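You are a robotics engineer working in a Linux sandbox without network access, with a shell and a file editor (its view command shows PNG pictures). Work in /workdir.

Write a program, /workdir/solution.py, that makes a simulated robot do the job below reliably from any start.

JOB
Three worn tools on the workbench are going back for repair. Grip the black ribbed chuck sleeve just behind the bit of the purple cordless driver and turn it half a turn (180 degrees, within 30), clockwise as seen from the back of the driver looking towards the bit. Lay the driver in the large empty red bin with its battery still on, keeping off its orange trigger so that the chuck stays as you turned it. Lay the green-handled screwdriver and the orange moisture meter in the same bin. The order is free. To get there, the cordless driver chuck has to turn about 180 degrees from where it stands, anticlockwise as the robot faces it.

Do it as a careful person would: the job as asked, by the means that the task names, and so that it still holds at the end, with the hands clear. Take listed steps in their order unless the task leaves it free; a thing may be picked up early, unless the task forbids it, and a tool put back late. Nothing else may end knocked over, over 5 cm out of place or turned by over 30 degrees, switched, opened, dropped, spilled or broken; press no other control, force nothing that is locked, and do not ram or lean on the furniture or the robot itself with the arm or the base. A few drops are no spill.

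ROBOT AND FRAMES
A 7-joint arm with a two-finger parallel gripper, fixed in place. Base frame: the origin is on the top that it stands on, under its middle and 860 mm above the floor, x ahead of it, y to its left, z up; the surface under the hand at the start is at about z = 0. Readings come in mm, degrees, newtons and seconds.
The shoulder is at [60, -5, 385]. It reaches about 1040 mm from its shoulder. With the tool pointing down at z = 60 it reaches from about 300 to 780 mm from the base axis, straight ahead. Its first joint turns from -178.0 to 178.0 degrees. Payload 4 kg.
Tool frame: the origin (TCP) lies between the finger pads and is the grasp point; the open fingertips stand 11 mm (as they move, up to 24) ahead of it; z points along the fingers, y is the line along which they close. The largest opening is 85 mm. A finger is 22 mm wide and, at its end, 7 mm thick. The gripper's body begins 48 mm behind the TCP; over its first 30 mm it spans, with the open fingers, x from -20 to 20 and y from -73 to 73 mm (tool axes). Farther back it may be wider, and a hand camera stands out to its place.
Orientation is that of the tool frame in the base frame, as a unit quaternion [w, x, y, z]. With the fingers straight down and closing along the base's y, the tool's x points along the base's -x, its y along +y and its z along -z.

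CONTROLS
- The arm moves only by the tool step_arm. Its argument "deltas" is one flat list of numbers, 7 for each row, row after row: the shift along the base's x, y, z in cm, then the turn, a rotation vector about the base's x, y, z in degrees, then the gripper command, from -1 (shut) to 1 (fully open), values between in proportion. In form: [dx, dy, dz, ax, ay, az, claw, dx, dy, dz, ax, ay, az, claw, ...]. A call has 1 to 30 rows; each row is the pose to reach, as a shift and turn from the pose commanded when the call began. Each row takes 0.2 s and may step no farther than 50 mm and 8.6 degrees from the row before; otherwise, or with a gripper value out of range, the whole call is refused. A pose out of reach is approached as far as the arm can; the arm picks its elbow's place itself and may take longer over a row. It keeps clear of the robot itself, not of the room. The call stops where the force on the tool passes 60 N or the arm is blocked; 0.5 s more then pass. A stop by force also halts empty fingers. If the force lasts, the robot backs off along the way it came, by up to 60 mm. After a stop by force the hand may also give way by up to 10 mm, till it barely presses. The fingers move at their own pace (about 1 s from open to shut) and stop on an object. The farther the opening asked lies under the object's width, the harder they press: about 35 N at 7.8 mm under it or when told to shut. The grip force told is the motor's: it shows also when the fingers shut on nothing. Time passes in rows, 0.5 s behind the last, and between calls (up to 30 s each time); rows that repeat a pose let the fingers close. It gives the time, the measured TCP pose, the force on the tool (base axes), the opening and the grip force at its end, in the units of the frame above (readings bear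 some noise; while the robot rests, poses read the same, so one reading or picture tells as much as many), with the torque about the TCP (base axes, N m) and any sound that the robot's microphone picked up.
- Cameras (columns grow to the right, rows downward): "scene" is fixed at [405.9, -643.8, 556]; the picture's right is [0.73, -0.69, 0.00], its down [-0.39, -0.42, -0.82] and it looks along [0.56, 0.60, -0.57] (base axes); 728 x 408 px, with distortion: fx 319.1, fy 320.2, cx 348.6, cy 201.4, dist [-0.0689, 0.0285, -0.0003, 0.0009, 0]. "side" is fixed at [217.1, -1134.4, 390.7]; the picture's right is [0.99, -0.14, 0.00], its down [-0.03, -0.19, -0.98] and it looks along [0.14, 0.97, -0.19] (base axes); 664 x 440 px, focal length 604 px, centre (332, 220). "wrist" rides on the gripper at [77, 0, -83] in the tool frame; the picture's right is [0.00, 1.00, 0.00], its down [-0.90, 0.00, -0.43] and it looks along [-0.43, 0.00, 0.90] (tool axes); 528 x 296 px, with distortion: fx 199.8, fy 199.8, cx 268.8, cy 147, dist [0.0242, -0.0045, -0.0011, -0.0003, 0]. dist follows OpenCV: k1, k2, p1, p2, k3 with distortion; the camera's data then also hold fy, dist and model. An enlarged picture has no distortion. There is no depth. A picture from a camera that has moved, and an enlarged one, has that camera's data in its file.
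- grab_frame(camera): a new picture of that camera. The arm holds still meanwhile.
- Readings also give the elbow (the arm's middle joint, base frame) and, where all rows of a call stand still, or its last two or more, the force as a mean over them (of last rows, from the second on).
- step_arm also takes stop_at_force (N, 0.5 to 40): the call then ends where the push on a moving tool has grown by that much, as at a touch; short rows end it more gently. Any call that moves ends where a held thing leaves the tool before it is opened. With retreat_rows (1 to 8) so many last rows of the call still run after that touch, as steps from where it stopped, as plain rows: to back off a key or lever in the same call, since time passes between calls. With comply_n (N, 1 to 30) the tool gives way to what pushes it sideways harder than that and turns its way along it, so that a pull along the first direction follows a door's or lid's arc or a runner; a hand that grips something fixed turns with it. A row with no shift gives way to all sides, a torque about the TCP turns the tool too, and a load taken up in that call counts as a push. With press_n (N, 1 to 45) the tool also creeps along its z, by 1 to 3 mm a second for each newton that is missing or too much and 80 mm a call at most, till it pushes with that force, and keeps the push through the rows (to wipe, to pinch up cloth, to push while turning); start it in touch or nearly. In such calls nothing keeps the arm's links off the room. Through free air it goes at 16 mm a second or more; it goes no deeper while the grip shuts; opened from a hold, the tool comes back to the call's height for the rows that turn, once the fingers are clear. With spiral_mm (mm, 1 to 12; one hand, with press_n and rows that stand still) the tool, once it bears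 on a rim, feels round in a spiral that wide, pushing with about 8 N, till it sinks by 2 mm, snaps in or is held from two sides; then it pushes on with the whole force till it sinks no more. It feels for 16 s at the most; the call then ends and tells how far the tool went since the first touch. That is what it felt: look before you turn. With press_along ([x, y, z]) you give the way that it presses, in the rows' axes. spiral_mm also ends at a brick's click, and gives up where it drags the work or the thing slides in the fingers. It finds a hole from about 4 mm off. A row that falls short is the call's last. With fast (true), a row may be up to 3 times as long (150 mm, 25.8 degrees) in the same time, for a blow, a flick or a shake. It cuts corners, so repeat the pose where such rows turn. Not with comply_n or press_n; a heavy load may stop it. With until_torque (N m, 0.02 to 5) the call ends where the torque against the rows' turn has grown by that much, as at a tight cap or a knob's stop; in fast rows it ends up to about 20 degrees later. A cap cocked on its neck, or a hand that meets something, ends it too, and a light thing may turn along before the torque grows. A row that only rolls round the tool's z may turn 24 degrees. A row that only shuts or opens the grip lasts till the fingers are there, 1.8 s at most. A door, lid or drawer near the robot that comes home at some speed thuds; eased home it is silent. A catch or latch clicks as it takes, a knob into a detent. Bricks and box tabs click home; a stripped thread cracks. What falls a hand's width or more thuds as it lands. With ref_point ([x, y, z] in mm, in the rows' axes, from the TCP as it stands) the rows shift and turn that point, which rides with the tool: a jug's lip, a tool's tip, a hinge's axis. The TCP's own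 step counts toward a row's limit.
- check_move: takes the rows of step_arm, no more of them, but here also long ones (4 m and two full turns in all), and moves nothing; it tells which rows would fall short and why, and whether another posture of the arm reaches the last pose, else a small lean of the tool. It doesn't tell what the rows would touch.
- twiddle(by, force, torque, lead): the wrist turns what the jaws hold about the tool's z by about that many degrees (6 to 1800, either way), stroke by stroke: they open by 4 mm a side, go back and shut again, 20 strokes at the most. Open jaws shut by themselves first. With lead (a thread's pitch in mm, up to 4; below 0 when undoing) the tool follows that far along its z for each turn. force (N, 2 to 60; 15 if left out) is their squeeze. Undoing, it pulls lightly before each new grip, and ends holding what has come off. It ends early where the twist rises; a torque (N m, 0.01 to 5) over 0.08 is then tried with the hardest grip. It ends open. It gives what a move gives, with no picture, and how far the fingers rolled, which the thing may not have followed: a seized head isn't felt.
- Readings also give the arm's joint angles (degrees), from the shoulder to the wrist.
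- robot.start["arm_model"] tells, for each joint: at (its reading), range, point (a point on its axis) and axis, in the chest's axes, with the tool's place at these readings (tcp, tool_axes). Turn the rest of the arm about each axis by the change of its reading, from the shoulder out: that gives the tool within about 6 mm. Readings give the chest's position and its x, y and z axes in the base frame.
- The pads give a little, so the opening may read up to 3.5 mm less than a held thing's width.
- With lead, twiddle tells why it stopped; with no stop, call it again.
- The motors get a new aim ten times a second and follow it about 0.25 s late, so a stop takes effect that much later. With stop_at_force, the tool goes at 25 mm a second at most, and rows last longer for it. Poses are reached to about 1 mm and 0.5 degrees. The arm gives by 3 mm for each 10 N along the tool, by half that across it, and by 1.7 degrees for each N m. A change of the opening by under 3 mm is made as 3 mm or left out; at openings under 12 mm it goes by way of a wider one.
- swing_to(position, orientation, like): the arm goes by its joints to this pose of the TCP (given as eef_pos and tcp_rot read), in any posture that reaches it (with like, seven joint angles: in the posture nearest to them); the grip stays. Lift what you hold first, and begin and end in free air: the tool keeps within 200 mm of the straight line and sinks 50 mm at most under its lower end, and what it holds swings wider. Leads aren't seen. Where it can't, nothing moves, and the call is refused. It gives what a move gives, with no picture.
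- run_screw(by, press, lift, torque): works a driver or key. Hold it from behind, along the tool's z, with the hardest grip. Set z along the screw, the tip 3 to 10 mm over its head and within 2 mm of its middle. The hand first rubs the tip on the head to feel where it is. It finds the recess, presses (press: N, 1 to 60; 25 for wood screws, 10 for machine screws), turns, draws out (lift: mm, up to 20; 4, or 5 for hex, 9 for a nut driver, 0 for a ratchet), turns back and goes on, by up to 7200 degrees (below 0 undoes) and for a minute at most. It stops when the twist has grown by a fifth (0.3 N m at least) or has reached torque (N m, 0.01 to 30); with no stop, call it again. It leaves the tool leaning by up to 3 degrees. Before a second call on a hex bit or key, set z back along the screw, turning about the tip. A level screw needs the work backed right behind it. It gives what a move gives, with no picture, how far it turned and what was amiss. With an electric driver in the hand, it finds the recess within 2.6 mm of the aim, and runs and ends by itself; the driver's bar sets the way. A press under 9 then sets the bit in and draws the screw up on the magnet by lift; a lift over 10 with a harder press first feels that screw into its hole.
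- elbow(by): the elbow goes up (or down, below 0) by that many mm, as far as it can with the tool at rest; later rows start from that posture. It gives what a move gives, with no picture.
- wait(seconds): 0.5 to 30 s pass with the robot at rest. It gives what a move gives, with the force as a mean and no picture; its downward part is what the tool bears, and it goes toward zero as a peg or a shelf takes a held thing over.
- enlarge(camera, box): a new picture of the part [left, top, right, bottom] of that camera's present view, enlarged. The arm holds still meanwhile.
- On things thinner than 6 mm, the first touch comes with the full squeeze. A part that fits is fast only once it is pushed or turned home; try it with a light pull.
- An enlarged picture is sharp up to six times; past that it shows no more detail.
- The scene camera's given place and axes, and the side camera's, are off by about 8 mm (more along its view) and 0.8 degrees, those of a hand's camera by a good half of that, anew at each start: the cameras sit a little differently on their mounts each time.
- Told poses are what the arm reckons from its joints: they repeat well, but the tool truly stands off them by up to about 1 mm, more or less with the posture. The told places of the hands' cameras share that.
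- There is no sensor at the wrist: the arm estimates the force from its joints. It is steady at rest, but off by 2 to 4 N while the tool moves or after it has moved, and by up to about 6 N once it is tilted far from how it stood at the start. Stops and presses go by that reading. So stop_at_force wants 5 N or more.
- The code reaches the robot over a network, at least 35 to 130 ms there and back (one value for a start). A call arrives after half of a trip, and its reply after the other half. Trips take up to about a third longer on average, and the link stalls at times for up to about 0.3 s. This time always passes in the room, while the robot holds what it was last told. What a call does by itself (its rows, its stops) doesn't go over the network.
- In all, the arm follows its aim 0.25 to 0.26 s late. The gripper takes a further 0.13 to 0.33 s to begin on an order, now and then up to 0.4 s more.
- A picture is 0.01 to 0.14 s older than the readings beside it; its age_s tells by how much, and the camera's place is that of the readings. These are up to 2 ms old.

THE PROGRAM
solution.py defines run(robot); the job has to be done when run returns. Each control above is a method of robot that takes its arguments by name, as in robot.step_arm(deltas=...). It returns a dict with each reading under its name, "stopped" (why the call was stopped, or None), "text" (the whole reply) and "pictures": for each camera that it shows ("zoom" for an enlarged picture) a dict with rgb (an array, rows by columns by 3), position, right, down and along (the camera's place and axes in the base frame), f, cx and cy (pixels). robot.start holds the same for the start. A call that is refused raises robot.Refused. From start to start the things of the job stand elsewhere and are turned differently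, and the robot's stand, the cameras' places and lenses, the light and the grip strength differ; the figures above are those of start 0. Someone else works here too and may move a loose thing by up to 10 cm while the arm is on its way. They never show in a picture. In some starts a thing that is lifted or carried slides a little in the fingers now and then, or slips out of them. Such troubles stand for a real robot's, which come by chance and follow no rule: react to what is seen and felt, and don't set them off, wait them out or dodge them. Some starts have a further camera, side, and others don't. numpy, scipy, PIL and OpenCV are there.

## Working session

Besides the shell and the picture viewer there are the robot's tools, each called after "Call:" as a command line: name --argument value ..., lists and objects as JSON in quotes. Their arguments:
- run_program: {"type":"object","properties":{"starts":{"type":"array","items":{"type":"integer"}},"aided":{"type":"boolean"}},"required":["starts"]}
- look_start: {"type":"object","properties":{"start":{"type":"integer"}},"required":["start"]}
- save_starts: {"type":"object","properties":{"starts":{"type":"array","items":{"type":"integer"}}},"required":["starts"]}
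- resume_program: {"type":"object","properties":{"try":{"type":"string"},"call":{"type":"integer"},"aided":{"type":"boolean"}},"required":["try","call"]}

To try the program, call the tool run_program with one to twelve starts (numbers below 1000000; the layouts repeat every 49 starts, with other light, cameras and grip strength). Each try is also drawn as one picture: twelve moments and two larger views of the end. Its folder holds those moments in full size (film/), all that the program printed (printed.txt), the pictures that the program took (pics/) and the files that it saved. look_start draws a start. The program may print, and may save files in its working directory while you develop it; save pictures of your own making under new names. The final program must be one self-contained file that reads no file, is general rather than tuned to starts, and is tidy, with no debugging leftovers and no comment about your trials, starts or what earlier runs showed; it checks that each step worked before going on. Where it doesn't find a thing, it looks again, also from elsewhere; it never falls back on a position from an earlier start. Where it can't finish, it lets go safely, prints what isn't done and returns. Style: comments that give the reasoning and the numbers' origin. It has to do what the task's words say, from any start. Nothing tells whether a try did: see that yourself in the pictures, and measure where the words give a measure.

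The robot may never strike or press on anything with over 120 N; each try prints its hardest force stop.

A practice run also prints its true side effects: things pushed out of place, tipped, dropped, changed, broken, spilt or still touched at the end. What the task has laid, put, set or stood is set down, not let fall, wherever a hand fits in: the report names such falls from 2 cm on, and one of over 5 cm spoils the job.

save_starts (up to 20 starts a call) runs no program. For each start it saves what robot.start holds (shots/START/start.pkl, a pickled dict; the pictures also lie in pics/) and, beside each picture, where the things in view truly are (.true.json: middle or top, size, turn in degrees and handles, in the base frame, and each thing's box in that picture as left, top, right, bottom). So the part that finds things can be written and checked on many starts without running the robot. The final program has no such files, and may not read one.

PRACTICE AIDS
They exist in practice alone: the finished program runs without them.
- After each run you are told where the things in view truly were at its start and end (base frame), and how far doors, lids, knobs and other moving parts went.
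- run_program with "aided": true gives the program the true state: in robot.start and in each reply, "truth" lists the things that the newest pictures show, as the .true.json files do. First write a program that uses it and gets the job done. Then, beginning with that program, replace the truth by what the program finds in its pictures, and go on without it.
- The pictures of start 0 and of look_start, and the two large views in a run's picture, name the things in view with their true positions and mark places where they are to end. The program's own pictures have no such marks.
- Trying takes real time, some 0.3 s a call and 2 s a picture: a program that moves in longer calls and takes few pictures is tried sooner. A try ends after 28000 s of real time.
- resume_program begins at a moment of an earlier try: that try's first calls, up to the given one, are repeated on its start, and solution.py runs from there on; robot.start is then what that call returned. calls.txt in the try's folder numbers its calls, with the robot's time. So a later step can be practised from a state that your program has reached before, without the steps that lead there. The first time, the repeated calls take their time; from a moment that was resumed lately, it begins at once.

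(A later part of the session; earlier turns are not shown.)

Call:
run_program --starts '[40,41,42,43,44,45,46,47,48,31415,271828,602214]'

```text
start 40: the program ran to its end; ended at 514 s after 180 calls; force stops 0; side effects: none; picture: runs/038_start40/film.png
truly, at the start (base frame, mm): cordless driver chuck middle [663.0, -97.0, 34.0], turned to -0.0 degrees (shut 0.0, open 360.0); cross screwdriver middle [131.0, -230.0, 15.0], turned -53.0 degrees; bad parts bin top [512.0, -513.0, 4.0], turned -131.0 degrees; cordless driver middle [779.0, -119.0, 34.0], turned 135.0 degrees; moisture meter middle [421.0, -201.0, 14.0], turned 68.0 degrees; battery pack middle [544.0, 163.0, 84.0], turned -45.0 degrees; battery charger plug middle [750.0, 212.0, 200.0], turned -45.0 degrees; cordless driver trigger middle [749.0, -114.0, 34.0], slid to -0.0 (shut 0.0, open 8.0); cordless driver direction switch middle [703.0, -202.0, 40.0], turned to 0.0 degrees (shut 0.0, open 50.0); moisture meter power switch middle [459.0, -216.0, 44.0], turned to -0.0 degrees (shut 0.0, open 50.0); battery charger cord middle [710.0, 205.0, 55.0]; box of wood screws middle [778.0, 113.0, 30.0], turned -47.0 degrees; treated block middle [332.0, 64.0, 19.0], turned -44.0 degrees; battery pack middle [869.0, -36.0, 34.0], turned 135.0 degrees; pine block middle [255.0, -14.0, 19.0], turned -44.0 degrees
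truly, at the end (base frame, mm): cordless driver chuck middle [454.0, -422.0, 38.0], turned to 178.4 degrees (shut 0.0, open 360.0); cross screwdriver middle [586.0, -488.0, 19.0], turned 105.0 degrees; bad parts bin top [492.0, -513.0, 4.0], turned -130.0 degrees; cordless driver middle [446.0, -541.0, 38.0], turned 51.0 degrees; moisture meter middle [520.0, -455.0, 18.0], turned -177.0 degrees; moisture meter power switch middle [518.0, -415.0, 48.0], turned to -0.0 degrees (shut 0.0, open 50.0); cordless driver trigger middle [447.0, -510.0, 38.0], slid to -0.0 (shut 0.0, open 8.0); cordless driver direction switch middle [354.0, -474.0, 44.0], turned to 0.1 degrees (shut 0.0, open 50.0); parts bin middle [492.0, -513.0, 35.0], turned -130.0 degrees; battery pack middle [538.0, -621.0, 38.0], turned 51.0 degrees; black screw middle [725.0, -435.0, 102.0], slid to 0.0 (shut 0.0, open 25.0); brass screw middle [767.0, -477.0, 102.0], slid to 0.0 (shut 0.0, open 25.0); first nail middle [781.0, -392.0, 102.0], slid to 0.0 (shut 0.0, open 25.0); zinc screw middle [810.0, -520.0, 102.0], slid to 0.0 (shut 0.0, open 25.0)
truly, parts that move: cordless driver chuck turns from 0 (shut) to 360 (open) degrees: -0 at the start, -0.8 to 178.5 on the way, 178.4 at the end; cordless driver trigger slides from 0 (shut) to 8 (open) mm: -0 at the start, -0 to -0 on the way, -0 at the end; cordless driver direction switch turns from 0 (shut) to 50 (open) degrees: 0 at the start, 0 to 0.1 on the way, 0.1 at the end; moisture meter power switch turns from 0 (shut) to 50 (open) degrees: -0 at the start, -0 to -0 on the way, -0 at the end; black screw slides from 0 (shut) to 25 (open) mm: 0 at the start, 0 to 0 on the way, 0 at the end; brass screw slides from 0 (shut) to 25 (open)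 mm: 0 at the start, 0 to 0 on the way, 0 at the end; first nail slides from 0 (shut) to 25 (open) mm: 0 at the start, 0 to 0 on the way, 0 at the end; zinc screw slides from 0 (shut) to 25 (open) mm: 0 at the start, 0 to 0 on the way, 0 at the end
Done: the chuck is turned and the three tools lie in the bin.

start 41: the program ran to its end; ended at 763 s after 246 calls; force stops 0; side effects: none; picture: runs/038_start41/film.png
truly, at the start (base frame, mm): cordless driver chuck middle [687.0, 400.0, 34.0], turned to -0.0 degrees (shut 0.0, open 360.0); cross screwdriver middle [318.0, 5.0, 15.0], turned 62.0 degrees; bad parts bin top [991.0, 12.0, 4.0], turned -88.0 degrees; cordless driver middle [785.0, 467.0, 34.0], turned 180.0 degrees; moisture meter middle [617.0, 287.0, 14.0], turned 35.0 degrees; battery pack middle [420.0, 500.0, 84.0], turned 0.0 degrees; treated block middle [340.0, 280.0, 19.0], turned 1.0 degrees; moisture meter power switch middle [641.0, 254.0, 44.0], turned to -0.0 degrees (shut 0.0, open 50.0); pine block middle [340.0, 170.0, 19.0], turned 1.0 degrees; battery charger plug middle [530.0, 680.0, 200.0], turned 0.0 degrees; switch box middle [200.0, 360.0, 35.0], turned -10.0 degrees; duplex receptacle middle [200.0, 190.0, 13.0], turned 5.0 degrees
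truly, at the end (base frame, mm): cordless driver chuck middle [888.0, 47.0, 38.0], turned to 175.6 degrees (shut 0.0, open 360.0); cross screwdriver middle [1027.0, 91.0, 19.0], turned 148.0 degrees; bad parts bin top [975.0, 7.0, 4.0], turned -88.0 degrees; cordless driver middle [961.0, -47.0, 38.0], turned 93.0 degrees; moisture meter middle [957.0, 70.0, 18.0], turned -134.0 degrees; cordless driver trigger middle [942.0, -23.0, 38.0], slid to -0.0 (shut 0.0, open 8.0); moisture meter power switch middle [928.0, 98.0, 48.0], turned to -0.0 degrees (shut 0.0, open 50.0); black screw middle [970.0, 205.0, 102.0], slid to 0.0 (shut 0.0, open 25.0); parts bin middle [975.0, 7.0, 35.0], turned -88.0 degrees; brass screw middle [1030.0, 205.0, 102.0], slid to 0.0 (shut 0.0, open 25.0); battery pack middle [1083.0, -45.0, 38.0], turned 93.0 degrees; first nail middle [980.0, 275.0, 102.0], slid to 0.0 (shut 0.0, open 25.0); zinc screw middle [1090.0, 205.0, 102.0], slid to 0.0 (shut 0.0, open 25.0); second nail middle [1060.0, 275.0, 102.0], slid to 0.0 (shut 0.0, open 25.0); green deck screw middle [1150.0, 205.0, 77.0], slid to 24.5 (shut 0.0, open 25.0); third nail middle [1140.0, 275.0, 102.0], slid to 0.0 (shut 0.0, open 25.0)
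truly, parts that move: cordless driver chuck turns from 0 (shut) to 360 (open) degrees: -0 at the start, -0.2 to 175.6 on the way, 175.6 at the end; moisture meter power switch turns from 0 (shut) to 50 (open) degrees: -0 at the start, -0 to -0 on the way, -0 at the end; cordless driver trigger slides from 0 (shut) to 8 (open) mm: -0 at the start, -0 to -0 on the way, -0 at the end; cordless driver direction switch turns from 0 (shut) to 50 (open) degrees: 0 at the start, 0 to 0 on the way, 0 at the end; black screw slides from 0 (shut) to 25 (open) mm: 0 at the start, 0 to 0 on the way, 0 at the end; brass screw slides from 0 (shut) to 25 (open) mm: 0 at the start, 0 to 0 on the way, 0 at the end; zinc screw slides from 0 (shut) to 25 (open) mm: 0 at the start, 0 to 0 on the way, 0 at the end; first nail slides from 0 (shut) to 25 (open) mm: 0 at the start, 0 to 0 on the way, 0 at the end
Looking again: the arm stopped at [311. -33.  93.]: stopped in row 5: the held thing left the tool; the commanded pose is now the measured one.
Done: the chuck is turned and the three tools lie in the bin.

start 42: the program ran to its end; ended at 537 s after 186 calls; force stops 0; side effects: none; picture: runs/038_start42/film.png
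truly, at the start (base frame, mm): cordless driver chuck middle [587.0, 400.0, 34.0], turned to -0.0 degrees (shut 0.0, open 360.0); cross screwdriver middle [352.0, -23.0, 15.0], turned -70.0 degrees; bad parts bin top [795.0, -1.0, 4.0], turned 180.0 degrees; cordless driver middle [685.0, 467.0, 34.0], turned 180.0 degrees; moisture meter middle [580.0, 258.0, 14.0], turned -91.0 degrees; battery pack middle [320.0, 500.0, 84.0], turned 0.0 degrees; treated block middle [240.0, 280.0, 19.0], turned 1.0 degrees; battery charger plug middle [430.0, 680.0, 200.0], turned 0.0 degrees; moisture meter power switch middle [540.0, 259.0, 44.0], turned to -0.0 degrees (shut 0.0, open 50.0); pine block middle [240.0, 170.0, 19.0], turned 1.0 degrees; switch box middle [100.0, 360.0, 35.0], turned -10.0 degrees; battery charger cord middle [407.0, 647.0, 55.0]; duplex receptacle middle [100.0, 190.0, 13.0], turned 5.0 degrees
truly, at the end (base frame, mm): cordless driver chuck middle [832.0, 64.0, 38.0], turned to 178.1 degrees (shut 0.0, open 360.0); cross screwdriver middle [837.0, -103.0, 19.0], turned -134.0 degrees; bad parts bin top [787.0, -14.0, 4.0], turned 180.0 degrees; cordless driver middle [731.0, 2.0, 38.0], turned -3.0 degrees; moisture meter middle [850.0, 13.0, 18.0], turned -71.0 degrees; cordless driver trigger middle [757.0, 19.0, 38.0], slid to -0.0 (shut 0.0, open 8.0); moisture meter power switch middle [812.0, -1.0, 48.0], turned to -0.0 degrees (shut 0.0, open 50.0); battery pack middle [720.0, -119.0, 38.0], turned -3.0 degrees; cordless driver direction switch middle [732.0, 115.0, 44.0], turned to 0.0 degrees (shut 0.0, open 50.0); parts bin middle [787.0, -14.0, 35.0], turned 180.0 degrees; black screw middle [870.0, 205.0, 102.0], slid to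 0.0 (shut 0.0, open 25.0); brass screw middle [930.0, 205.0, 102.0], slid to 0.0 (shut 0.0, open 25.0); first nail middle [880.0, 275.0, 102.0], slid to 0.0 (shut 0.0, open 25.0); zinc screw middle [990.0, 205.0, 102.0], slid to 0.0 (shut 0.0, open 25.0); second nail middle [960.0, 275.0, 102.0], slid to 0.0 (shut 0.0, open 25.0)
truly, parts that move: cordless driver chuck turns from 0 (shut) to 360 (open) degrees: -0 at the start, -0.8 to 178.1 on the way, 178.1 at the end; moisture meter power switch turns from 0 (shut) to 50 (open) degrees: -0 at the start, -0 to -0 on the way, -0 at the end; cordless driver trigger slides from 0 (shut) to 8 (open) mm: -0 at the start, -0 to -0 on the way, -0 at the end; cordless driver direction switch turns from 0 (shut) to 50 (open) degrees: 0 at the start, 0 to 0 on the way, 0 at the end; black screw slides from 0 (shut) to 25 (open) mm: 0 at the start, 0 to 0 on the way, 0 at the end; first nail slides from 0 (shut) to 25 (open) mm: 0 at the start, 0 to 0 on the way, 0 at the end; brass screw slides from 0 (shut) to 25 (open) mm: 0 at the start, 0 to 0 on the way, 0 at the end; second nail slides from 0 (shut) to 25 (open) mm: 0 at the start, 0 to 0 on the way, 0 at the end
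Done: the chuck is turned and the three tools lie in the bin.

start 43: the program ran to its end; ended at 542 s after 208 calls; force stops 0; side effects: none; picture: runs/038_start43/film.png
truly, at the start (base frame, mm): cordless driver chuck middle [587.0, 400.0, 34.0], turned to -0.0 degrees (shut 0.0, open 360.0); cross screwdriver middle [348.0, 33.0, 15.0], turned -1.0 degrees; bad parts bin top [727.0, 11.0, 4.0], turned -97.0 degrees; cordless driver middle [685.0, 467.0, 34.0], turned 180.0 degrees; moisture meter middle [499.0, 272.0, 14.0], turned -150.0 degrees; moisture meter power switch middle [479.0, 308.0, 44.0], turned to -0.0 degrees (shut 0.0, open 50.0); battery pack middle [320.0, 500.0, 84.0], turned 0.0 degrees; battery charger plug middle [430.0, 680.0, 200.0], turned 0.0 degrees; treated block middle [240.0, 280.0, 19.0], turned 1.0 degrees; cordless driver direction switch middle [690.0, 354.0, 40.0], turned to 0.0 degrees (shut 0.0, open 50.0); cordless driver trigger middle [660.0, 449.0, 34.0], slid to -0.0 (shut 0.0, open 8.0); pine block middle [240.0, 170.0, 19.0], turned 1.0 degrees; battery charger cord middle [407.0, 647.0, 55.0]
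truly, at the end (base frame, mm): cordless driver chuck middle [637.0, 57.0, 38.0], turned to 178.7 degrees (shut 0.0, open 360.0); cross screwdriver middle [775.0, 77.0, 19.0], turned 139.0 degrees; bad parts bin top [707.0, 7.0, 4.0], turned -97.0 degrees; cordless driver middle [690.0, -50.0, 38.0], turned 82.0 degrees; moisture meter middle [703.0, 68.0, 18.0], turned -143.0 degrees; cordless driver direction switch middle [577.0, -39.0, 44.0], turned to 0.0 degrees (shut 0.0, open 50.0); cordless driver trigger middle [675.0, -22.0, 38.0], slid to -0.0 (shut 0.0, open 8.0); moisture meter power switch middle [679.0, 101.0, 48.0], turned to -0.0 degrees (shut 0.0, open 50.0); parts bin middle [707.0, 7.0, 35.0], turned -97.0 degrees; battery pack middle [810.0, -72.0, 38.0], turned 82.0 degrees; black screw middle [870.0, 205.0, 102.0], slid to 0.0 (shut 0.0, open 25.0); brass screw middle [930.0, 205.0, 102.0], slid to 0.0 (shut 0.0, open 25.0); first nail middle [880.0, 275.0, 102.0], slid to 0.0 (shut 0.0, open 25.0)
truly, parts that move: cordless driver chuck turns from 0 (shut) to 360 (open) degrees: -0 at the start, -1 to 179.1 on the way, 178.7 at the end; moisture meter power switch turns from 0 (shut) to 50 (open) degrees: -0 at the start, -0 to -0 on the way, -0 at the end; cordless driver direction switch turns from 0 (shut) to 50 (open) degrees: 0 at the start, 0 to 0 on the way, 0 at the end; cordless driver trigger slides from 0 (shut) to 8 (open) mm: -0 at the start, -0 to -0 on the way, -0 at the end; black screw slides from 0 (shut) to 25 (open) mm: 0 at the start, 0 to 0 on the way, 0 at the end; brass screw slides from 0 (shut) to 25 (open) mm: 0 at the start, 0 to 0 on the way, 0 at the end; first nail slides from 0 (shut) to 25 (open) mm: 0 at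 the start, 0 to 0 on the way, 0 at the end; zinc screw slides from 0 (shut) to 25 (open) mm: 0 at the start, 0 to 0 on the way, 0 at the end
Looking again: the arm stopped at [307.  31.  52.]: stopped in row 4: the held thing left the tool; the commanded pose is now the measured one.
Done: the chuck is turned and the three tools lie in the bin.

start 44: the program ran to its end; ended at 526 s after 203 calls; force stops 0; side effects: pack was pushed out of place; pack came off; picture: runs/038_start44/film.png
truly, at the start (base frame, mm): cordless driver chuck middle [400.0, -587.0, 34.0], turned to -0.0 degrees (shut 0.0, open 360.0); cross screwdriver middle [9.0, -219.0, 15.0], turned 37.0 degrees; bad parts bin top [-17.0, -848.0, 4.0], turned -178.0 degrees; cordless driver middle [468.0, -685.0, 34.0], turned 90.0 degrees; moisture meter middle [1.0, -505.0, 14.0], turned -59.0 degrees; moisture meter power switch middle [-34.0, -526.0, 44.0], turned to -0.0 degrees (shut 0.0, open 50.0); pine block middle [170.0, -240.0, 19.0], turned -89.0 degrees; treated block middle [280.0, -240.0, 19.0], turned -89.0 degrees; parts bin middle [-17.0, -848.0, 35.0], turned -178.0 degrees
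truly, at the end (base frame, mm): cordless driver chuck middle [297.0, -492.0, 28.0], turned to -0.3 degrees (shut 0.0, open 360.0); cross screwdriver middle [57.0, -896.0, 19.0], turned 53.0 degrees; bad parts bin top [-26.0, -841.0, 4.0], turned -179.0 degrees; cordless driver middle [365.0, -589.0, 33.0], turned 90.0 degrees; moisture meter middle [40.0, -823.0, 18.0], turned 133.0 degrees; moisture meter power switch middle [70.0, -795.0, 48.0], turned to -0.0 degrees (shut 0.0, open 50.0); parts bin middle [-26.0, -841.0, 35.0], turned -179.0 degrees; black screw middle [205.0, -870.0, 102.0], slid to 0.0 (shut 0.0, open 25.0); brass screw middle [205.0, -930.0, 102.0], slid to 0.0 (shut 0.0, open 25.0); first nail middle [275.0, -880.0, 102.0], slid to 0.0 (shut 0.0, open 25.0); zinc screw middle [205.0, -990.0, 102.0], slid to 0.0 (shut 0.0, open 25.0); second nail middle [275.0, -960.0, 102.0], slid to 0.0 (shut 0.0, open 25.0); cordless driver direction switch middle [252.0, -595.0, 39.0], turned to 0.0 degrees (shut 0.0, open 50.0); green deck screw middle [205.0, -1050.0, 77.0], slid to 24.5 (shut 0.0, open 25.0)
truly, parts that move: cordless driver chuck turns from 0 (shut) to 360 (open) degrees: -0 at the start, -0.6 to -0 on the way, -0.3 at the end; moisture meter power switch turns from 0 (shut) to 50 (open) degrees: -0 at the start, -0 to -0 on the way, -0 at the end; black screw slides from 0 (shut) to 25 (open) mm: 0 at the start, 0 to 0 on the way, 0 at the end; brass screw slides from 0 (shut) to 25 (open) mm: 0 at the start, 0 to 0 on the way, 0 at the end; first nail slides from 0 (shut) to 25 (open) mm: 0 at the start, 0 to 0 on the way, 0 at the end; zinc screw slides from 0 (shut) to 25 (open) mm: 0 at the start, 0 to 0 on the way, 0 at the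 end; second nail slides from 0 (shut) to 25 (open) mm: 0 at the start, 0 to 0 on the way, 0 at the end; cordless driver direction switch turns from 0 (shut) to 50 (open) degrees: 0 at the start, 0 to 0 on the way, 0 at the end
Looking again: the arm stopped at [ 142. -514.   51.]: stopped in row 15: the held thing left the tool; the commanded pose is now the measured one.
Looking again: the meter does not show under the hand as it should.
Giving up: the battery was heard coming off the driver.
Not done: the driver is not laid in the bin; the chuck is turned by -0 of 180 degrees; the battery is off.

start 45: the program ran to its end; ended at 673 s after 211 calls; force stops 0; side effects: none; picture: runs/038_start45/film.png
truly, at the start (base frame, mm): cordless driver chuck middle [687.0, 400.0, 34.0], turned to -0.0 degrees (shut 0.0, open 360.0); cross screwdriver middle [388.0, -65.0, 15.0], turned -54.0 degrees; bad parts bin top [885.0, 2.0, 4.0], turned 79.0 degrees; cordless driver middle [785.0, 467.0, 34.0], turned 180.0 degrees; moisture meter middle [597.0, 272.0, 14.0], turned -84.0 degrees; moisture meter power switch middle [556.0, 268.0, 44.0], turned to -0.0 degrees (shut 0.0, open 50.0); pine block middle [340.0, 170.0, 19.0], turned 1.0 degrees; treated block middle [340.0, 280.0, 19.0], turned 1.0 degrees
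truly, at the end (base frame, mm): cordless driver chuck middle [796.0, 57.0, 38.0], turned to 180.3 degrees (shut 0.0, open 360.0); cross screwdriver middle [946.0, 67.0, 19.0], turned 135.0 degrees; bad parts bin top [875.0, -4.0, 4.0], turned 80.0 degrees; cordless driver middle [848.0, -49.0, 38.0], turned 82.0 degrees; moisture meter middle [873.0, 58.0, 18.0], turned -146.0 degrees; cordless driver direction switch middle [736.0, -38.0, 44.0], turned to 0.0 degrees (shut 0.0, open 50.0); cordless driver trigger middle [834.0, -22.0, 38.0], slid to -0.0 (shut 0.0, open 8.0); moisture meter power switch middle [850.0, 92.0, 48.0], turned to -0.0 degrees (shut 0.0, open 50.0); parts bin middle [875.0, -4.0, 35.0], turned 80.0 degrees; battery pack middle [968.0, -72.0, 38.0], turned 82.0 degrees; black screw middle [970.0, 205.0, 102.0], slid to 0.0 (shut 0.0, open 25.0); brass screw middle [1030.0, 205.0, 102.0], slid to 0.0 (shut 0.0, open 25.0); first nail middle [980.0, 275.0, 102.0], slid to 0.0 (shut 0.0, open 25.0); zinc screw middle [1090.0, 205.0, 102.0], slid to 0.0 (shut 0.0, open 25.0); second nail middle [1060.0, 275.0, 102.0], slid to 0.0 (shut 0.0, open 25.0)
truly, parts that move: cordless driver chuck turns from 0 (shut) to 360 (open) degrees: -0 at the start, -0.6 to 180.3 on the way, 180.3 at the end; moisture meter power switch turns from 0 (shut) to 50 (open) degrees: -0 at the start, -0 to -0 on the way, -0 at the end; cordless driver direction switch turns from 0 (shut) to 50 (open) degrees: 0 at the start, 0 to 0 on the way, 0 at the end; black screw slides from 0 (shut) to 25 (open) mm: 0 at the start, 0 to 0 on the way, 0 at the end; brass screw slides from 0 (shut) to 25 (open) mm: 0 at the start, 0 to 0 on the way, 0 at the end; first nail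 slides from 0 (shut) to 25 (open) mm: 0 at the start, 0 to 0 on the way, 0 at the end; zinc screw slides from 0 (shut) to 25 (open) mm: 0 at the start, 0 to 0 on the way, 0 at the end; second nail slides from 0 (shut) to 25 (open) mm: 0 at the start, 0 to 0 on the way, 0 at the end
Looking again: the screwdriver does not show under the hand as it should.
Done: the chuck is turned and the three tools lie in the bin.

start 46: the program ran to its end; ended at 654 s after 207 calls; force stops 0; side effects: none; picture: runs/038_start46/film.png
truly, at the start (base frame, mm): cordless driver chuck middle [769.0, -203.0, 34.0], turned to -0.0 degrees (shut 0.0, open 360.0); cross screwdriver middle [175.0, -274.0, 15.0], turned -133.0 degrees; bad parts bin top [596.0, -602.0, 4.0], turned -133.0 degrees; cordless driver middle [885.0, -225.0, 34.0], turned 135.0 degrees; moisture meter middle [608.0, -193.0, 14.0], turned -171.0 degrees; pine block middle [361.0, -120.0, 19.0], turned -44.0 degrees
truly, at the end (base frame, mm): cordless driver chuck middle [612.0, -699.0, 38.0], turned to 178.0 degrees (shut 0.0, open 360.0); cross screwdriver middle [483.0, -617.0, 19.0], turned -80.0 degrees; bad parts bin top [583.0, -604.0, 4.0], turned -135.0 degrees; cordless driver middle [632.0, -582.0, 38.0], turned -134.0 degrees; moisture meter middle [545.0, -653.0, 18.0], turned -2.0 degrees; battery pack middle [549.0, -494.0, 38.0], turned -134.0 degrees; cordless driver trigger middle [628.0, -613.0, 38.0], slid to -0.0 (shut 0.0, open 8.0); parts bin middle [583.0, -604.0, 35.0], turned -135.0 degrees; moisture meter power switch middle [544.0, -694.0, 48.0], turned to -0.0 degrees (shut 0.0, open 50.0); cordless driver direction switch middle [716.0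, -658.0, 44.0], turned to 0.0 degrees (shut 0.0, open 50.0); black screw middle [831.0, -541.0, 102.0], slid to 0.0 (shut 0.0, open 25.0); brass screw middle [873.0, -583.0, 102.0], slid to 0.0 (shut 0.0, open 25.0); first nail middle [887.0, -499.0, 102.0], slid to 0.0 (shut 0.0, open 25.0); zinc screw middle [916.0, -626.0, 102.0], slid to 0.0 (shut 0.0, open 25.0)
truly, parts that move: cordless driver chuck turns from 0 (shut) to 360 (open) degrees: -0 at the start, -0.1 to 178.1 on the way, 178 at the end; black screw slides from 0 (shut) to 25 (open) mm: 0 at the start, 0 to 0 on the way, 0 at the end; brass screw slides from 0 (shut) to 25 (open) mm: 0 at the start, 0 to 0 on the way, 0 at the end; first nail slides from 0 (shut) to 25 (open) mm: 0 at the start, 0 to 0 on the way, 0 at the end; cordless driver direction switch turns from 0 (shut) to 50 (open) degrees: 0 at the start, 0 to 0 on the way, 0 at the end; zinc screw slides from 0 (shut) to 25 (open) mm: 0 at the start, 0 to 0 on the way, 0 at the end; cordless driver trigger slides from 0 (shut) to 8 (open) mm: -0 at the start, -0 to -0 on the way, -0 at the end; moisture meter power switch turns from 0 (shut) to 50 (open) degrees: -0 at the start, -0 to -0 on the way, -0 at the end
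Done: the chuck is turned and the three tools lie in the bin.

start 47: the program ran to its end; ended at 560 s after 187 calls; force stops 0; side effects: none; picture: runs/038_start47/film.png
truly, at the start (base frame, mm): cordless driver chuck middle [637.0, 400.0, 34.0], turned to -0.0 degrees (shut 0.0, open 360.0); cross screwdriver middle [390.0, 51.0, 15.0], turned -155.0 degrees; bad parts bin top [781.0, 8.0, 4.0], turned 87.0 degrees; cordless driver middle [735.0, 467.0, 34.0], turned 180.0 degrees; moisture meter middle [536.0, 250.0, 14.0], turned 56.0 degrees; battery pack middle [370.0, 500.0, 84.0], turned 0.0 degrees; treated block middle [290.0, 280.0, 19.0], turned 1.0 degrees; moisture meter power switch middle [569.0, 227.0, 44.0], turned to -0.0 degrees (shut 0.0, open 50.0); battery charger plug middle [480.0, 680.0, 200.0], turned 0.0 degrees; pine block middle [290.0, 170.0, 19.0], turned 1.0 degrees; switch box middle [150.0, 360.0, 35.0], turned -10.0 degrees; battery charger cord middle [457.0, 647.0, 55.0]; cordless driver trigger middle [710.0, 449.0, 34.0], slid to -0.0 (shut 0.0, open 8.0); cordless driver direction switch middle [740.0, 354.0, 40.0], turned to 0.0 degrees (shut 0.0, open 50.0); box of wood screws middle [570.0, 630.0, 30.0], turned -2.0 degrees; duplex receptacle middle [150.0, 190.0, 13.0], turned 5.0 degrees
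truly, at the end (base frame, mm): cordless driver chuck middle [684.0, 46.0, 38.0], turned to 179.7 degrees (shut 0.0, open 360.0); cross screwdriver middle [839.0, 76.0, 19.0], turned 143.0 degrees; bad parts bin top [772.0, 0.0, 4.0], turned 88.0 degrees; cordless driver middle [751.0, -52.0, 38.0], turned 90.0 degrees; moisture meter middle [760.0, 62.0, 18.0], turned -138.0 degrees; cordless driver direction switch middle [638.0, -57.0, 44.0], turned to 0.0 degrees (shut 0.0, open 50.0); cordless driver trigger middle [733.0, -27.0, 38.0], slid to -0.0 (shut 0.0, open 8.0); moisture meter power switch middle [733.0, 92.0, 48.0], turned to -0.0 degrees (shut 0.0, open 50.0); parts bin middle [772.0, 0.0, 35.0], turned 88.0 degrees; battery pack middle [873.0, -56.0, 38.0], turned 90.0 degrees; black screw middle [920.0, 205.0, 102.0], slid to 0.0 (shut 0.0, open 25.0); brass screw middle [980.0, 205.0, 102.0], slid to 0.0 (shut 0.0, open 25.0); first nail middle [930.0, 275.0, 102.0], slid to 0.0 (shut 0.0, open 25.0)
truly, parts that move: cordless driver chuck turns from 0 (shut) to 360 (open) degrees: -0 at the start, -0.8 to 179.7 on the way, 179.7 at the end; moisture meter power switch turns from 0 (shut) to 50 (open) degrees: -0 at the start, -0 to -0 on the way, -0 at the end; cordless driver trigger slides from 0 (shut) to 8 (open) mm: -0 at the start, -0 to -0 on the way, -0 at the end; cordless driver direction switch turns from 0 (shut) to 50 (open) degrees: 0 at the start, 0 to 0 on the way, 0 at the end; black screw slides from 0 (shut) to 25 (open) mm: 0 at the start, 0 to 0 on the way, 0 at the end; brass screw slides from 0 (shut) to 25 (open) mm: 0 at the start, 0 to 0 on the way, 0 at the end; first nail slides from 0 (shut) to 25 (open) mm: 0 at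 the start, 0 to 0 on the way, 0 at the end; zinc screw slides from 0 (shut) to 25 (open) mm: 0 at the start, 0 to 0 on the way, 0 at the end
Done: the chuck is turned and the three tools lie in the bin.

start 48: the program ran to its end; ended at 655 s after 223 calls; force stops 0; side effects: none; picture: runs/038_start48/film.png
truly, at the start (base frame, mm): cordless driver chuck middle [537.0, 400.0, 34.0], turned to -0.0 degrees (shut 0.0, open 360.0); cross screwdriver middle [357.0, 78.0, 15.0], turned -108.0 degrees; bad parts bin top [776.0, -11.0, 4.0], turned -12.0 degrees; cordless driver middle [635.0, 467.0, 34.0], turned 180.0 degrees; moisture meter middle [402.0, 384.0, 14.0], turned -113.0 degrees; battery pack middle [270.0, 500.0, 84.0], turned 0.0 degrees; moisture meter power switch middle [365.0, 400.0, 44.0], turned to -0.0 degrees (shut 0.0, open 50.0); treated block middle [190.0, 280.0, 19.0], turned 1.0 degrees; battery charger plug middle [380.0, 680.0, 200.0], turned 0.0 degrees; pine block middle [190.0, 170.0, 19.0], turned 1.0 degrees; switch box middle [50.0, 360.0, 35.0], turned -10.0 degrees; battery charger cord middle [357.0, 647.0, 55.0]; box of wood screws middle [470.0, 630.0, 30.0], turned -2.0 degrees; cordless driver trigger middle [610.0, 449.0, 34.0], slid to -0.0 (shut 0.0, open 8.0); duplex receptacle middle [50.0, 190.0, 13.0], turned 5.0 degrees; cordless driver direction switch middle [640.0, 354.0, 40.0], turned to 0.0 degrees (shut 0.0, open 50.0)
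truly, at the end (base frame, mm): cordless driver chuck middle [700.0, -98.0, 38.0], turned to 178.7 degrees (shut 0.0, open 360.0); cross screwdriver middle [697.0, 54.0, 19.0], turned -136.0 degrees; bad parts bin top [767.0, -20.0, 4.0], turned -12.0 degrees; cordless driver middle [810.0, -51.0, 38.0], turned 169.0 degrees; moisture meter middle [702.0, -17.0, 18.0], turned -58.0 degrees; moisture meter power switch middle [668.0, -39.0, 48.0], turned to -0.0 degrees (shut 0.0, open 50.0); cordless driver trigger middle [782.0, -64.0, 38.0], slid to -0.0 (shut 0.0, open 8.0); parts bin middle [767.0, -20.0, 35.0], turned -12.0 degrees; cordless driver direction switch middle [793.0, -163.0, 44.0], turned to 0.0 degrees (shut 0.0, open 50.0); battery pack middle [838.0, 67.0, 38.0], turned 169.0 degrees; black screw middle [820.0, 205.0, 102.0], slid to 0.0 (shut 0.0, open 25.0); brass screw middle [880.0, 205.0, 102.0], slid to 0.0 (shut 0.0, open 25.0); first nail middle [830.0, 275.0, 102.0], slid to 0.0 (shut 0.0, open 25.0); zinc screw middle [940.0, 205.0, 102.0], slid to 0.0 (shut 0.0, open 25.0); second nail middle [910.0, 275.0, 102.0], slid to 0.0 (shut 0.0, open 25.0)
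truly, parts that move: cordless driver chuck turns from 0 (shut) to 360 (open) degrees: -0 at the start, -1.7 to 180.5 on the way, 178.7 at the end; moisture meter power switch turns from 0 (shut) to 50 (open) degrees: -0 at the start, -0 to -0 on the way, -0 at the end; cordless driver trigger slides from 0 (shut) to 8 (open) mm: -0 at the start, -0 to -0 on the way, -0 at the end; cordless driver direction switch turns from 0 (shut) to 50 (open) degrees: 0 at the start, 0 to 0 on the way, 0 at the end; black screw slides from 0 (shut) to 25 (open) mm: 0 at the start, 0 to 0 on the way, 0 at the end; first nail slides from 0 (shut) to 25 (open) mm: 0 at the start, 0 to 0 on the way, 0 at the end; brass screw slides from 0 (shut) to 25 (open) mm: 0 at the start, 0 to 0 on the way, 0 at the end; second nail slides from 0 (shut) to 25 (open) mm: 0 at the start, 0 to 0 on the way, 0 at the end
Looking again: the arm stopped at [368. 114.  53.]: stopped in row 4: the held thing left the tool; the commanded pose is now the measured one.
Done: the chuck is turned and the three tools lie in the bin.

start 31415: the program ran to its end; ended at 522 s after 210 calls; force stops 0; side effects: none; picture: runs/038_start31415/film.png
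truly, at the start (base frame, mm): cordless driver chuck middle [537.0, 400.0, 34.0], turned to -0.0 degrees (shut 0.0, open 360.0); cross screwdriver middle [448.0, 108.0, 15.0], turned 124.0 degrees; bad parts bin top [711.0, -24.0, 4.0], turned 2.0 degrees; cordless driver middle [635.0, 467.0, 34.0], turned 180.0 degrees; moisture meter middle [405.0, 365.0, 14.0], turned 158.0 degrees; parts bin middle [711.0, -24.0, 35.0], turned 2.0 degrees; black screw middle [820.0, 205.0, 102.0], slid to 0.0 (shut 0.0, open 25.0)
truly, at the end (base frame, mm): cordless driver chuck middle [753.0, 60.0, 38.0], turned to 178.5 degrees (shut 0.0, open 360.0); cross screwdriver middle [761.0, -112.0, 19.0], turned -132.0 degrees; bad parts bin top [711.0, -24.0, 4.0], turned 2.0 degrees; cordless driver middle [655.0, -7.0, 38.0], turned 0.0 degrees; moisture meter middle [775.0, 7.0, 18.0], turned 111.0 degrees; cordless driver trigger middle [680.0, 11.0, 38.0], slid to -0.0 (shut 0.0, open 8.0); cordless driver direction switch middle [650.0, 106.0, 44.0], turned to 0.0 degrees (shut 0.0, open 50.0); battery pack middle [651.0, -129.0, 38.0], turned 0.0 degrees; parts bin middle [711.0, -24.0, 35.0], turned 2.0 degrees; moisture meter power switch middle [813.0, 21.0, 48.0], turned to -0.0 degrees (shut 0.0, open 50.0); black screw middle [820.0, 205.0, 102.0], slid to 0.0 (shut 0.0, open 25.0); brass screw middle [880.0, 205.0, 102.0], slid to 0.0 (shut 0.0, open 25.0); first nail middle [830.0, 275.0, 102.0], slid to 0.0 (shut 0.0, open 25.0)
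truly, parts that move: cordless driver chuck turns from 0 (shut) to 360 (open) degrees: -0 at the start, -0.4 to 178.5 on the way, 178.5 at the end; black screw slides from 0 (shut) to 25 (open) mm: 0 at the start, 0 to 0 on the way, 0 at the end; brass screw slides from 0 (shut) to 25 (open) mm: 0 at the start, 0 to 0 on the way, 0 at the end; first nail slides from 0 (shut) to 25 (open) mm: 0 at the start, 0 to 0 on the way, 0 at the end; second nail slides from 0 (shut) to 25 (open) mm: 0 at the start, 0 to 0 on the way, 0 at the end; third nail slides from 0 (shut) to 25 (open) mm: 0 at the start, 0 to 0 on the way, 0 at the end; cordless driver direction switch turns from 0 (shut) to 50 (open) degrees: 0 at the start, 0 to 0 on the way, 0 at the end; zinc screw slides from 0 (shut) to 25 (open) mm: 0 at the start, 0 to 0 on the way, 0 at the end
Looking again: the arm stopped at [473.  66. 111.]: stopped in row 7: the held thing left the tool; the commanded pose is now the measured one.
Looking again: the arm stopped at [600.  38. 139.]: stopped in row 13: the held thing left the tool; the commanded pose is now the measured one.
Done: the chuck is turned and the three tools lie in the bin.

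start 271828: the program ran to its end; ended at 471 s after 159 calls; force stops 0; side effects: none; picture: runs/038_start271828/film.png
truly, at the start (base frame, mm): cordless driver chuck middle [698.0, -132.0, 34.0], turned to -0.0 degrees (shut 0.0, open 360.0); cross screwdriver middle [108.0, -220.0, 15.0], turned -169.0 degrees; bad parts bin top [412.0, -426.0, 4.0], turned -125.0 degrees; cordless driver middle [815.0, -154.0, 34.0], turned 135.0 degrees; moisture meter middle [580.0, -79.0, 14.0], turned 71.0 degrees; battery pack middle [580.0, 127.0, 84.0], turned -45.0 degrees; moisture meter power switch middle [619.0, -92.0, 44.0], turned to -0.0 degrees (shut 0.0, open 50.0); treated block middle [368.0, 28.0, 19.0], turned -44.0 degrees; battery charger plug middle [785.0, 177.0, 200.0], turned -45.0 degrees; pine block middle [290.0, -50.0, 19.0], turned -44.0 degrees; battery charger cord middle [745.0, 170.0, 55.0]; cordless driver trigger middle [784.0, -149.0, 34.0], slid to -0.0 (shut 0.0, open 8.0); cordless driver direction switch middle [739.0, -237.0, 40.0], turned to 0.0 degrees (shut 0.0, open 50.0); box of wood screws middle [813.0, 78.0, 30.0], turned -47.0 degrees; switch box middle [325.0, 184.0, 35.0], turned -55.0 degrees; duplex receptacle middle [205.0, 64.0, 13.0], turned -40.0 degrees
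truly, at the end (base frame, mm): cordless driver chuck middle [450.0, -513.0, 38.0], turned to 176.8 degrees (shut 0.0, open 360.0); cross screwdriver middle [309.0, -423.0, 19.0], turned 102.0 degrees; bad parts bin top [412.0, -426.0, 4.0], turned -125.0 degrees; cordless driver middle [455.0, -394.0, 38.0], turned -127.0 degrees; moisture meter middle [396.0, -496.0, 18.0], turned -16.0 degrees; battery pack middle [361.0, -317.0, 38.0], turned -127.0 degrees; cordless driver trigger middle [454.0, -425.0, 38.0], slid to -0.0 (shut 0.0, open 8.0); parts bin middle [412.0, -426.0, 35.0], turned -125.0 degrees; moisture meter power switch middle [385.0, -535.0, 48.0], turned to -0.0 degrees (shut 0.0, open 50.0); cordless driver direction switch middle [548.0, -458.0, 44.0], turned to 0.0 degrees (shut 0.0, open 50.0); pine block middle [290.0, -50.0, 19.0], turned -44.0 degrees
truly, parts that move: cordless driver chuck turns from 0 (shut) to 360 (open) degrees: -0 at the start, -0.2 to 179 on the way, 176.8 at the end; moisture meter power switch turns from 0 (shut) to 50 (open) degrees: -0 at the start, -0 to -0 on the way, -0 at the end; cordless driver trigger slides from 0 (shut) to 8 (open) mm: -0 at the start, -0 to -0 on the way, -0 at the end; cordless driver direction switch turns from 0 (shut) to 50 (open) degrees: 0 at the start, 0 to 0 on the way, 0 at the end; black screw slides from 0 (shut) to 25 (open) mm: 0 at the start, 0 to 0 on the way, 0 at the end; first nail slides from 0 (shut) to 25 (open) mm: 0 at the start, 0 to 0 on the way, 0 at the end; brass screw slides from 0 (shut) to 25 (open) mm: 0 at the start, 0 to 0 on the way, 0 at the end; zinc screw slides from 0 (shut) to 25 (open) mm: 0 at the start, 0 to 0 on the way, 0 at the end
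Done: the chuck is turned and the three tools lie in the bin.

start 602214: the program ran to its end; ended at 693 s after 249 calls; force stops 0; side effects: none; picture: runs/038_start602214/film.png
truly, at the start (base frame, mm): cordless driver chuck middle [637.0, 400.0, 34.0], turned to -0.0 degrees (shut 0.0, open 360.0); cross screwdriver middle [590.0, 11.0, 15.0], turned 76.0 degrees; bad parts bin top [892.0, 0.0, 4.0], turned 74.0 degrees; cordless driver middle [735.0, 467.0, 34.0], turned 180.0 degrees; moisture meter middle [555.0, 208.0, 14.0], turned -140.0 degrees; moisture meter power switch middle [529.0, 239.0, 44.0], turned to -0.0 degrees (shut 0.0, open 50.0); battery pack middle [370.0, 500.0, 84.0], turned 0.0 degrees; treated block middle [290.0, 280.0, 19.0], turned 1.0 degrees; pine block middle [290.0, 170.0, 19.0], turned 1.0 degrees; battery charger plug middle [480.0, 680.0, 200.0], turned 0.0 degrees; cordless driver direction switch middle [740.0, 354.0, 40.0], turned to 0.0 degrees (shut 0.0, open 50.0); cordless driver trigger middle [710.0, 449.0, 34.0], slid to -0.0 (shut 0.0, open 8.0); switch box middle [150.0, 360.0, 35.0], turned -10.0 degrees
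truly, at the end (base frame, mm): cordless driver chuck middle [814.0, 51.0, 38.0], turned to 177.8 degrees (shut 0.0, open 360.0); cross screwdriver middle [963.0, 51.0, 19.0], turned 129.0 degrees; bad parts bin top [885.0, -9.0, 4.0], turned 74.0 degrees; cordless driver middle [854.0, -61.0, 38.0], turned 75.0 degrees; moisture meter middle [889.0, 53.0, 18.0], turned -152.0 degrees; cordless driver direction switch middle [744.0, -37.0, 44.0], turned to 0.0 degrees (shut 0.0, open 50.0); cordless driver trigger middle [843.0, -32.0, 38.0], slid to -0.0 (shut 0.0, open 8.0); moisture meter power switch middle [870.0, 89.0, 48.0], turned to -0.0 degrees (shut 0.0, open 50.0); parts bin middle [885.0, -9.0, 35.0], turned 74.0 degrees; black screw middle [920.0, 205.0, 102.0], slid to 0.0 (shut 0.0, open 25.0); battery pack middle [970.0, -97.0, 38.0], turned 75.0 degrees; brass screw middle [980.0, 205.0, 102.0], slid to 0.0 (shut 0.0, open 25.0); first nail middle [930.0, 275.0, 102.0], slid to 0.0 (shut 0.0, open 25.0); zinc screw middle [1040.0, 205.0, 102.0], slid to 0.0 (shut 0.0, open 25.0); second nail middle [1010.0, 275.0, 102.0], slid to 0.0 (shut 0.0, open 25.0)
truly, parts that move: cordless driver chuck turns from 0 (shut) to 360 (open) degrees: -0 at the start, -0.6 to 179.7 on the way, 177.8 at the end; moisture meter power switch turns from 0 (shut) to 50 (open) degrees: -0 at the start, -0 to -0 on the way, -0 at the end; cordless driver direction switch turns from 0 (shut) to 50 (open) degrees: 0 at the start, 0 to 0 on the way, 0 at the end; cordless driver trigger slides from 0 (shut) to 8 (open) mm: -0 at the start, -0 to -0 on the way, -0 at the end; black screw slides from 0 (shut) to 25 (open) mm: 0 at the start, 0 to 0 on the way, 0 at the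 end; brass screw slides from 0 (shut) to 25 (open) mm: 0 at the start, 0 to 0 on the way, 0 at the end; first nail slides from 0 (shut) to 25 (open) mm: 0 at the start, 0 to 0 on the way, 0 at the end; zinc screw slides from 0 (shut) to 25 (open) mm: 0 at the start, 0 to 0 on the way, 0 at the end
Looking again: the arm stopped at [428. -31.  61.]: stopped in row 17: the held thing left the tool; the commanded pose is now the measured one.
Done: the chuck is turned and the three tools lie in the bin.
```

```bash
cd /workdir && ls runs/038_start44 runs/038_start44/film && wc -l runs/038_start44/calls.txt && sed -n '150,190p' runs/038_start44/calls.txt | cut -c1-220
```

```text
runs/038_start44:
calls.txt
film
film.png
pics
printed.txt
solution.py

runs/038_start44/film:
00_0s.png
01_20s.png
02_59s.png
03_107s.png
04_132s.png
05_160s.png
06_204s.png
07_246s.png
08_292s.png
09_352s.png
10_448s.png
11_526s.png
203 runs/038_start44/calls.txt
150 325.6 s grab_frame
151 327.4 s step_arm
152 334.0 s step_arm
153 340.4 s step_arm
154 340.5 s grab_frame
155 341.8 s step_arm
156 345.9 s step_arm
157 347.5 s step_arm
158 349.5 s step_arm
159 351.8 s step_arm
160 358.4 s step_arm
161 360.0 s step_arm
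162 360.1 s grab_frame
163 365.0 s step_arm
164 365.1 s grab_frame
165 367.3 s step_arm
166 369.1 s step_arm
167 369.3 s grab_frame
168 370.4 s step_arm
169 373.2 s step_arm
170 375.2 s step_arm
171 381.8 s step_arm
172 388.4 s step_arm
173 395.0 s step_arm
174 401.6 s step_arm
175 408.2 s step_arm
176 414.9 s step_arm
177 421.5 s step_arm
178 428.1 s step_arm
179 434.7 s step_arm
180 441.3 s step_arm
181 447.9 s step_arm
182 454.6 s step_arm
183 461.2 s step_arm
184 467.8 s step_arm
185 474.4 s step_arm
186 481.0 s step_arm
187 482.8 s step_arm
188 485.0 s step_arm
189 487.6 s step_arm
190 487.8 s grab_frame
```

View /workdir/runs/038_start44/film.png

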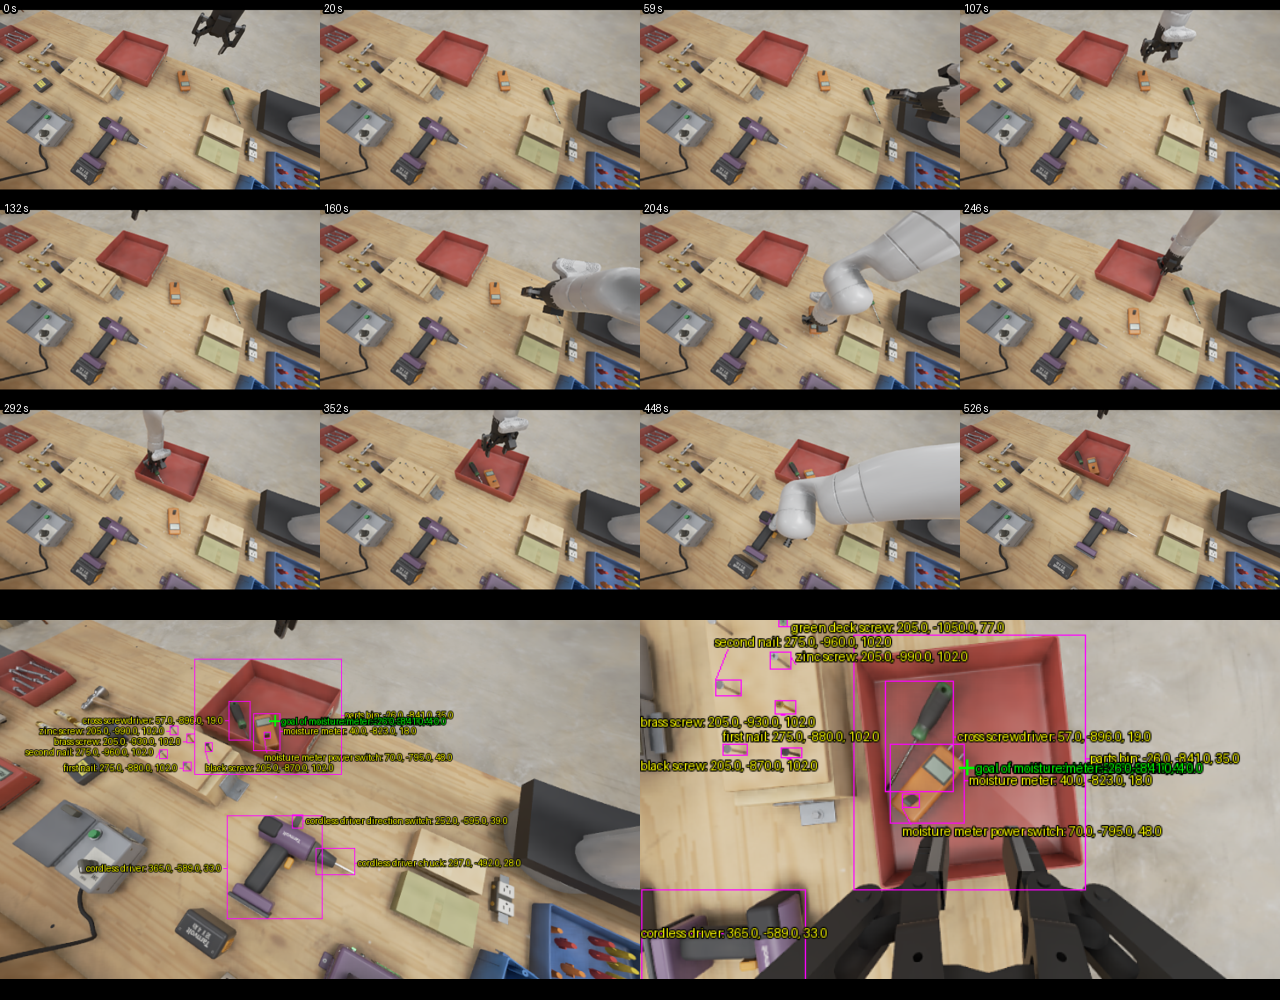

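```bash
cd /workdir && cat dev/xmk.sh dev/xlib.py; echo ----; cat dev/x4.py; echo ----; head -c 1500 dev/x3.py; grep -l "HEARD.*pop" runs/*/log.txt
```

```text
#!/bin/bash
cd /workdir; cat src/[a-z]_*.py dev/xlib.py $1 > solution.py; python3 -m py_compile solution.py && rm -rf __pycache__

class Spy:
    def __init__(s, robot):
        s.r = robot; s.start = robot.start; s.Refused = robot.Refused; s.T = {}; s.pop = False; s.note(robot.start)
    def note(s, r):
        for t in r.get('truth') or []:
            if t['name'] != 'battery pack' or t['centre'][2] < 45 or s.T.get('cordless driver', {}).get('centre', [0, 0, 0])[2] > 45 and t['centre'][2] != 84: s.T[t['name']] = t
        if 'eef_pos' in r: s.last = r
        if 'heard' in r['text']:
            print('   ', [l for l in r['text'].split('\n') if 'heard' in l]); s.pop |= 'pop' in r['text']
    def __getattr__(s, k):
        def call(**kw):
            r = getattr(s.r, k)(**kw); s.note(r); return r
        return call
    def pose(s):
        c = s.T['cordless driver chuck']; return compose((c['pivot'][0], c['pivot'][1], bearing(c['axis'])), (-99, -85, 0))
    def say(s, *tag):
        r = s.last; d = s.T['cordless driver']; print(*tag, r['eef_pos'], 'F', r.get('mean force', r['wrist_force']), 'gap', r['finger_gap'], s.pose(), 'tilt', d['tilt'], 'POP' * s.pop)
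np.set_printoptions(precision=1, suppress=True, linewidth=220)

def goto_driver(S, arm, cands):
    """aided: take the first grasp that is within reach"""
    start = bearing(arm.p - SHOULDER)
    for aside in (0, 40, -40, 80):
        if 'cordless driver chuck' in S.T: break
        arm.swing(*camera_over(SHOULDER + 620 * heading(start + aside), 470)); arm.look()
    pose = S.pose()
    def ok(g):
        p, R = g.tool(pose); return within_reach(p, R) and within_reach(p + 50 * Z, R) and np.linalg.norm(wrist_of(p, R) - SHOULDER) < 705
    g = next(g for g in cands if ok(g)); p, R = g.tool(pose); arm.opening = g.opening
    arm.swing(*drawn_in(p + 300 * Z, R)); arm.travel(p + 55 * Z, R); arm.look(); pose = S.pose(); p, R = g.tool(pose)
    arm.move([(p + 55 * Z, R), (p, R)], 10, guard=10); arm.grip(0)
    print('r %.0f lean %.0f az %.0f gap %.1f force %.0f' % (radius(pose), g.lean, g.azimuth, arm.gap, S.last['grasp_force']))
    return g, pose
----
def run(robot):
    S = Spy(robot); arm = Arm(S)
    g, pose = goto_driver(S, arm, CHUCK_GRASPS)
    d = heading(pose[2] + 35)
    n = next(k for k in range(300) if radius(pose + k * d) < 680)
    p0, R0 = arm.p - 2 * Z, arm.R
    arm.move([(p0, R0), (p0 + n * d, R0)], 0.3, guard=25)
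    print('dragged', n, 'pop', S.pop, 't', S.last['time'])
    if S.pop: return
    arm.grip(57); arm.rise(CRUISE)
    g, pose = goto_driver(S, arm, GRASPS['driver'])
    d = heading(pose[2] + 55); z = [0.0]
    def go(step, n): S.step_arm(deltas=np.ravel([[*(d * step * i / 10), 0, 0, 0, -1] for i in range(1, n + 1)]).tolist())
    def height(h):
        S.step_arm(deltas=np.ravel([[0, 0, (h - z[0]) * i / 120, 0, 0, 0, -1] for i in range(1, 13)] + [[0, 0, (h - z[0]) / 10, 0, 0, 0, -1]] * 2).tolist()); z[0] = h
        return 'dz %g Fz %.0f' % (h, S.last['wrist_force'][2])
    k = int(abs(robot.start['eef_pos'][2]) * 10) % 3
    order = ([3, -2, 0.5] * 2)[k:k + 3]
    done = []
    for h, step in [(h, s) for s in (2, 5) for h in order]:
        note = height(h)
        for k in range(5):
            go(step, 40 // step)
            if S.pop: print('ok', done, 'POP', note, step * 5, 'mm/s pass', k); return
            go(-2, 20)
            if S.pop: print('ok', done, 'POP going back', note, 'pass', k); return
        done.append((note, step * 5))
    print('no pop', done)
----
def run(robot):
    S = Spy(robot); arm = Arm(S)
    g, pose = goto_driver(S, arm, CHUCK_GRASPS)
    d = heading(pose[2] + 40); z = [0.0]
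    def go(step, n): S.step_arm(deltas=np.ravel([[*(d * step * i / 10), 0, 0, 0, -1] for i in range(1, n + 1)]).tolist())
    def height(h):
        S.step_arm(deltas=np.ravel([[0, 0, (h - z[0]) * i / 120, 0, 0, 0, -1] for i in range(1, 13)] + [[0, 0, (h - z[0]) / 10, 0, 0, 0, -1]] * 2).tolist()); z[0] = h
        return 'dz %g Fz %.0f chuck z %s' % (h, S.last['wrist_force'][2], S.T['cordless driver chuck']['centre'][2])
    first = [7, -2][:: 1 if int(abs(robot.start['eef_pos'][2]) * 10) % 3 else -1]
    done = []
    for h, step in [(h, s) for s in (2, 5) for h in first] + [(0.5, 2), (0.5, 5)]:
        note = height(h)
        for k in range(5):
            go(step, 40 // step)
            if S.pop: print('ok', done, 'POP', note, step * 5, 'mm/s pass', k); return
            go(-2, 20)
            if S.pop: print('ok', done, 'POP going back', note, 'pass', k); return
        done.append((note, step * 5))
    print('no pop', done)
runs/025_start3/log.txt
runs/028_start31/log.txt
```

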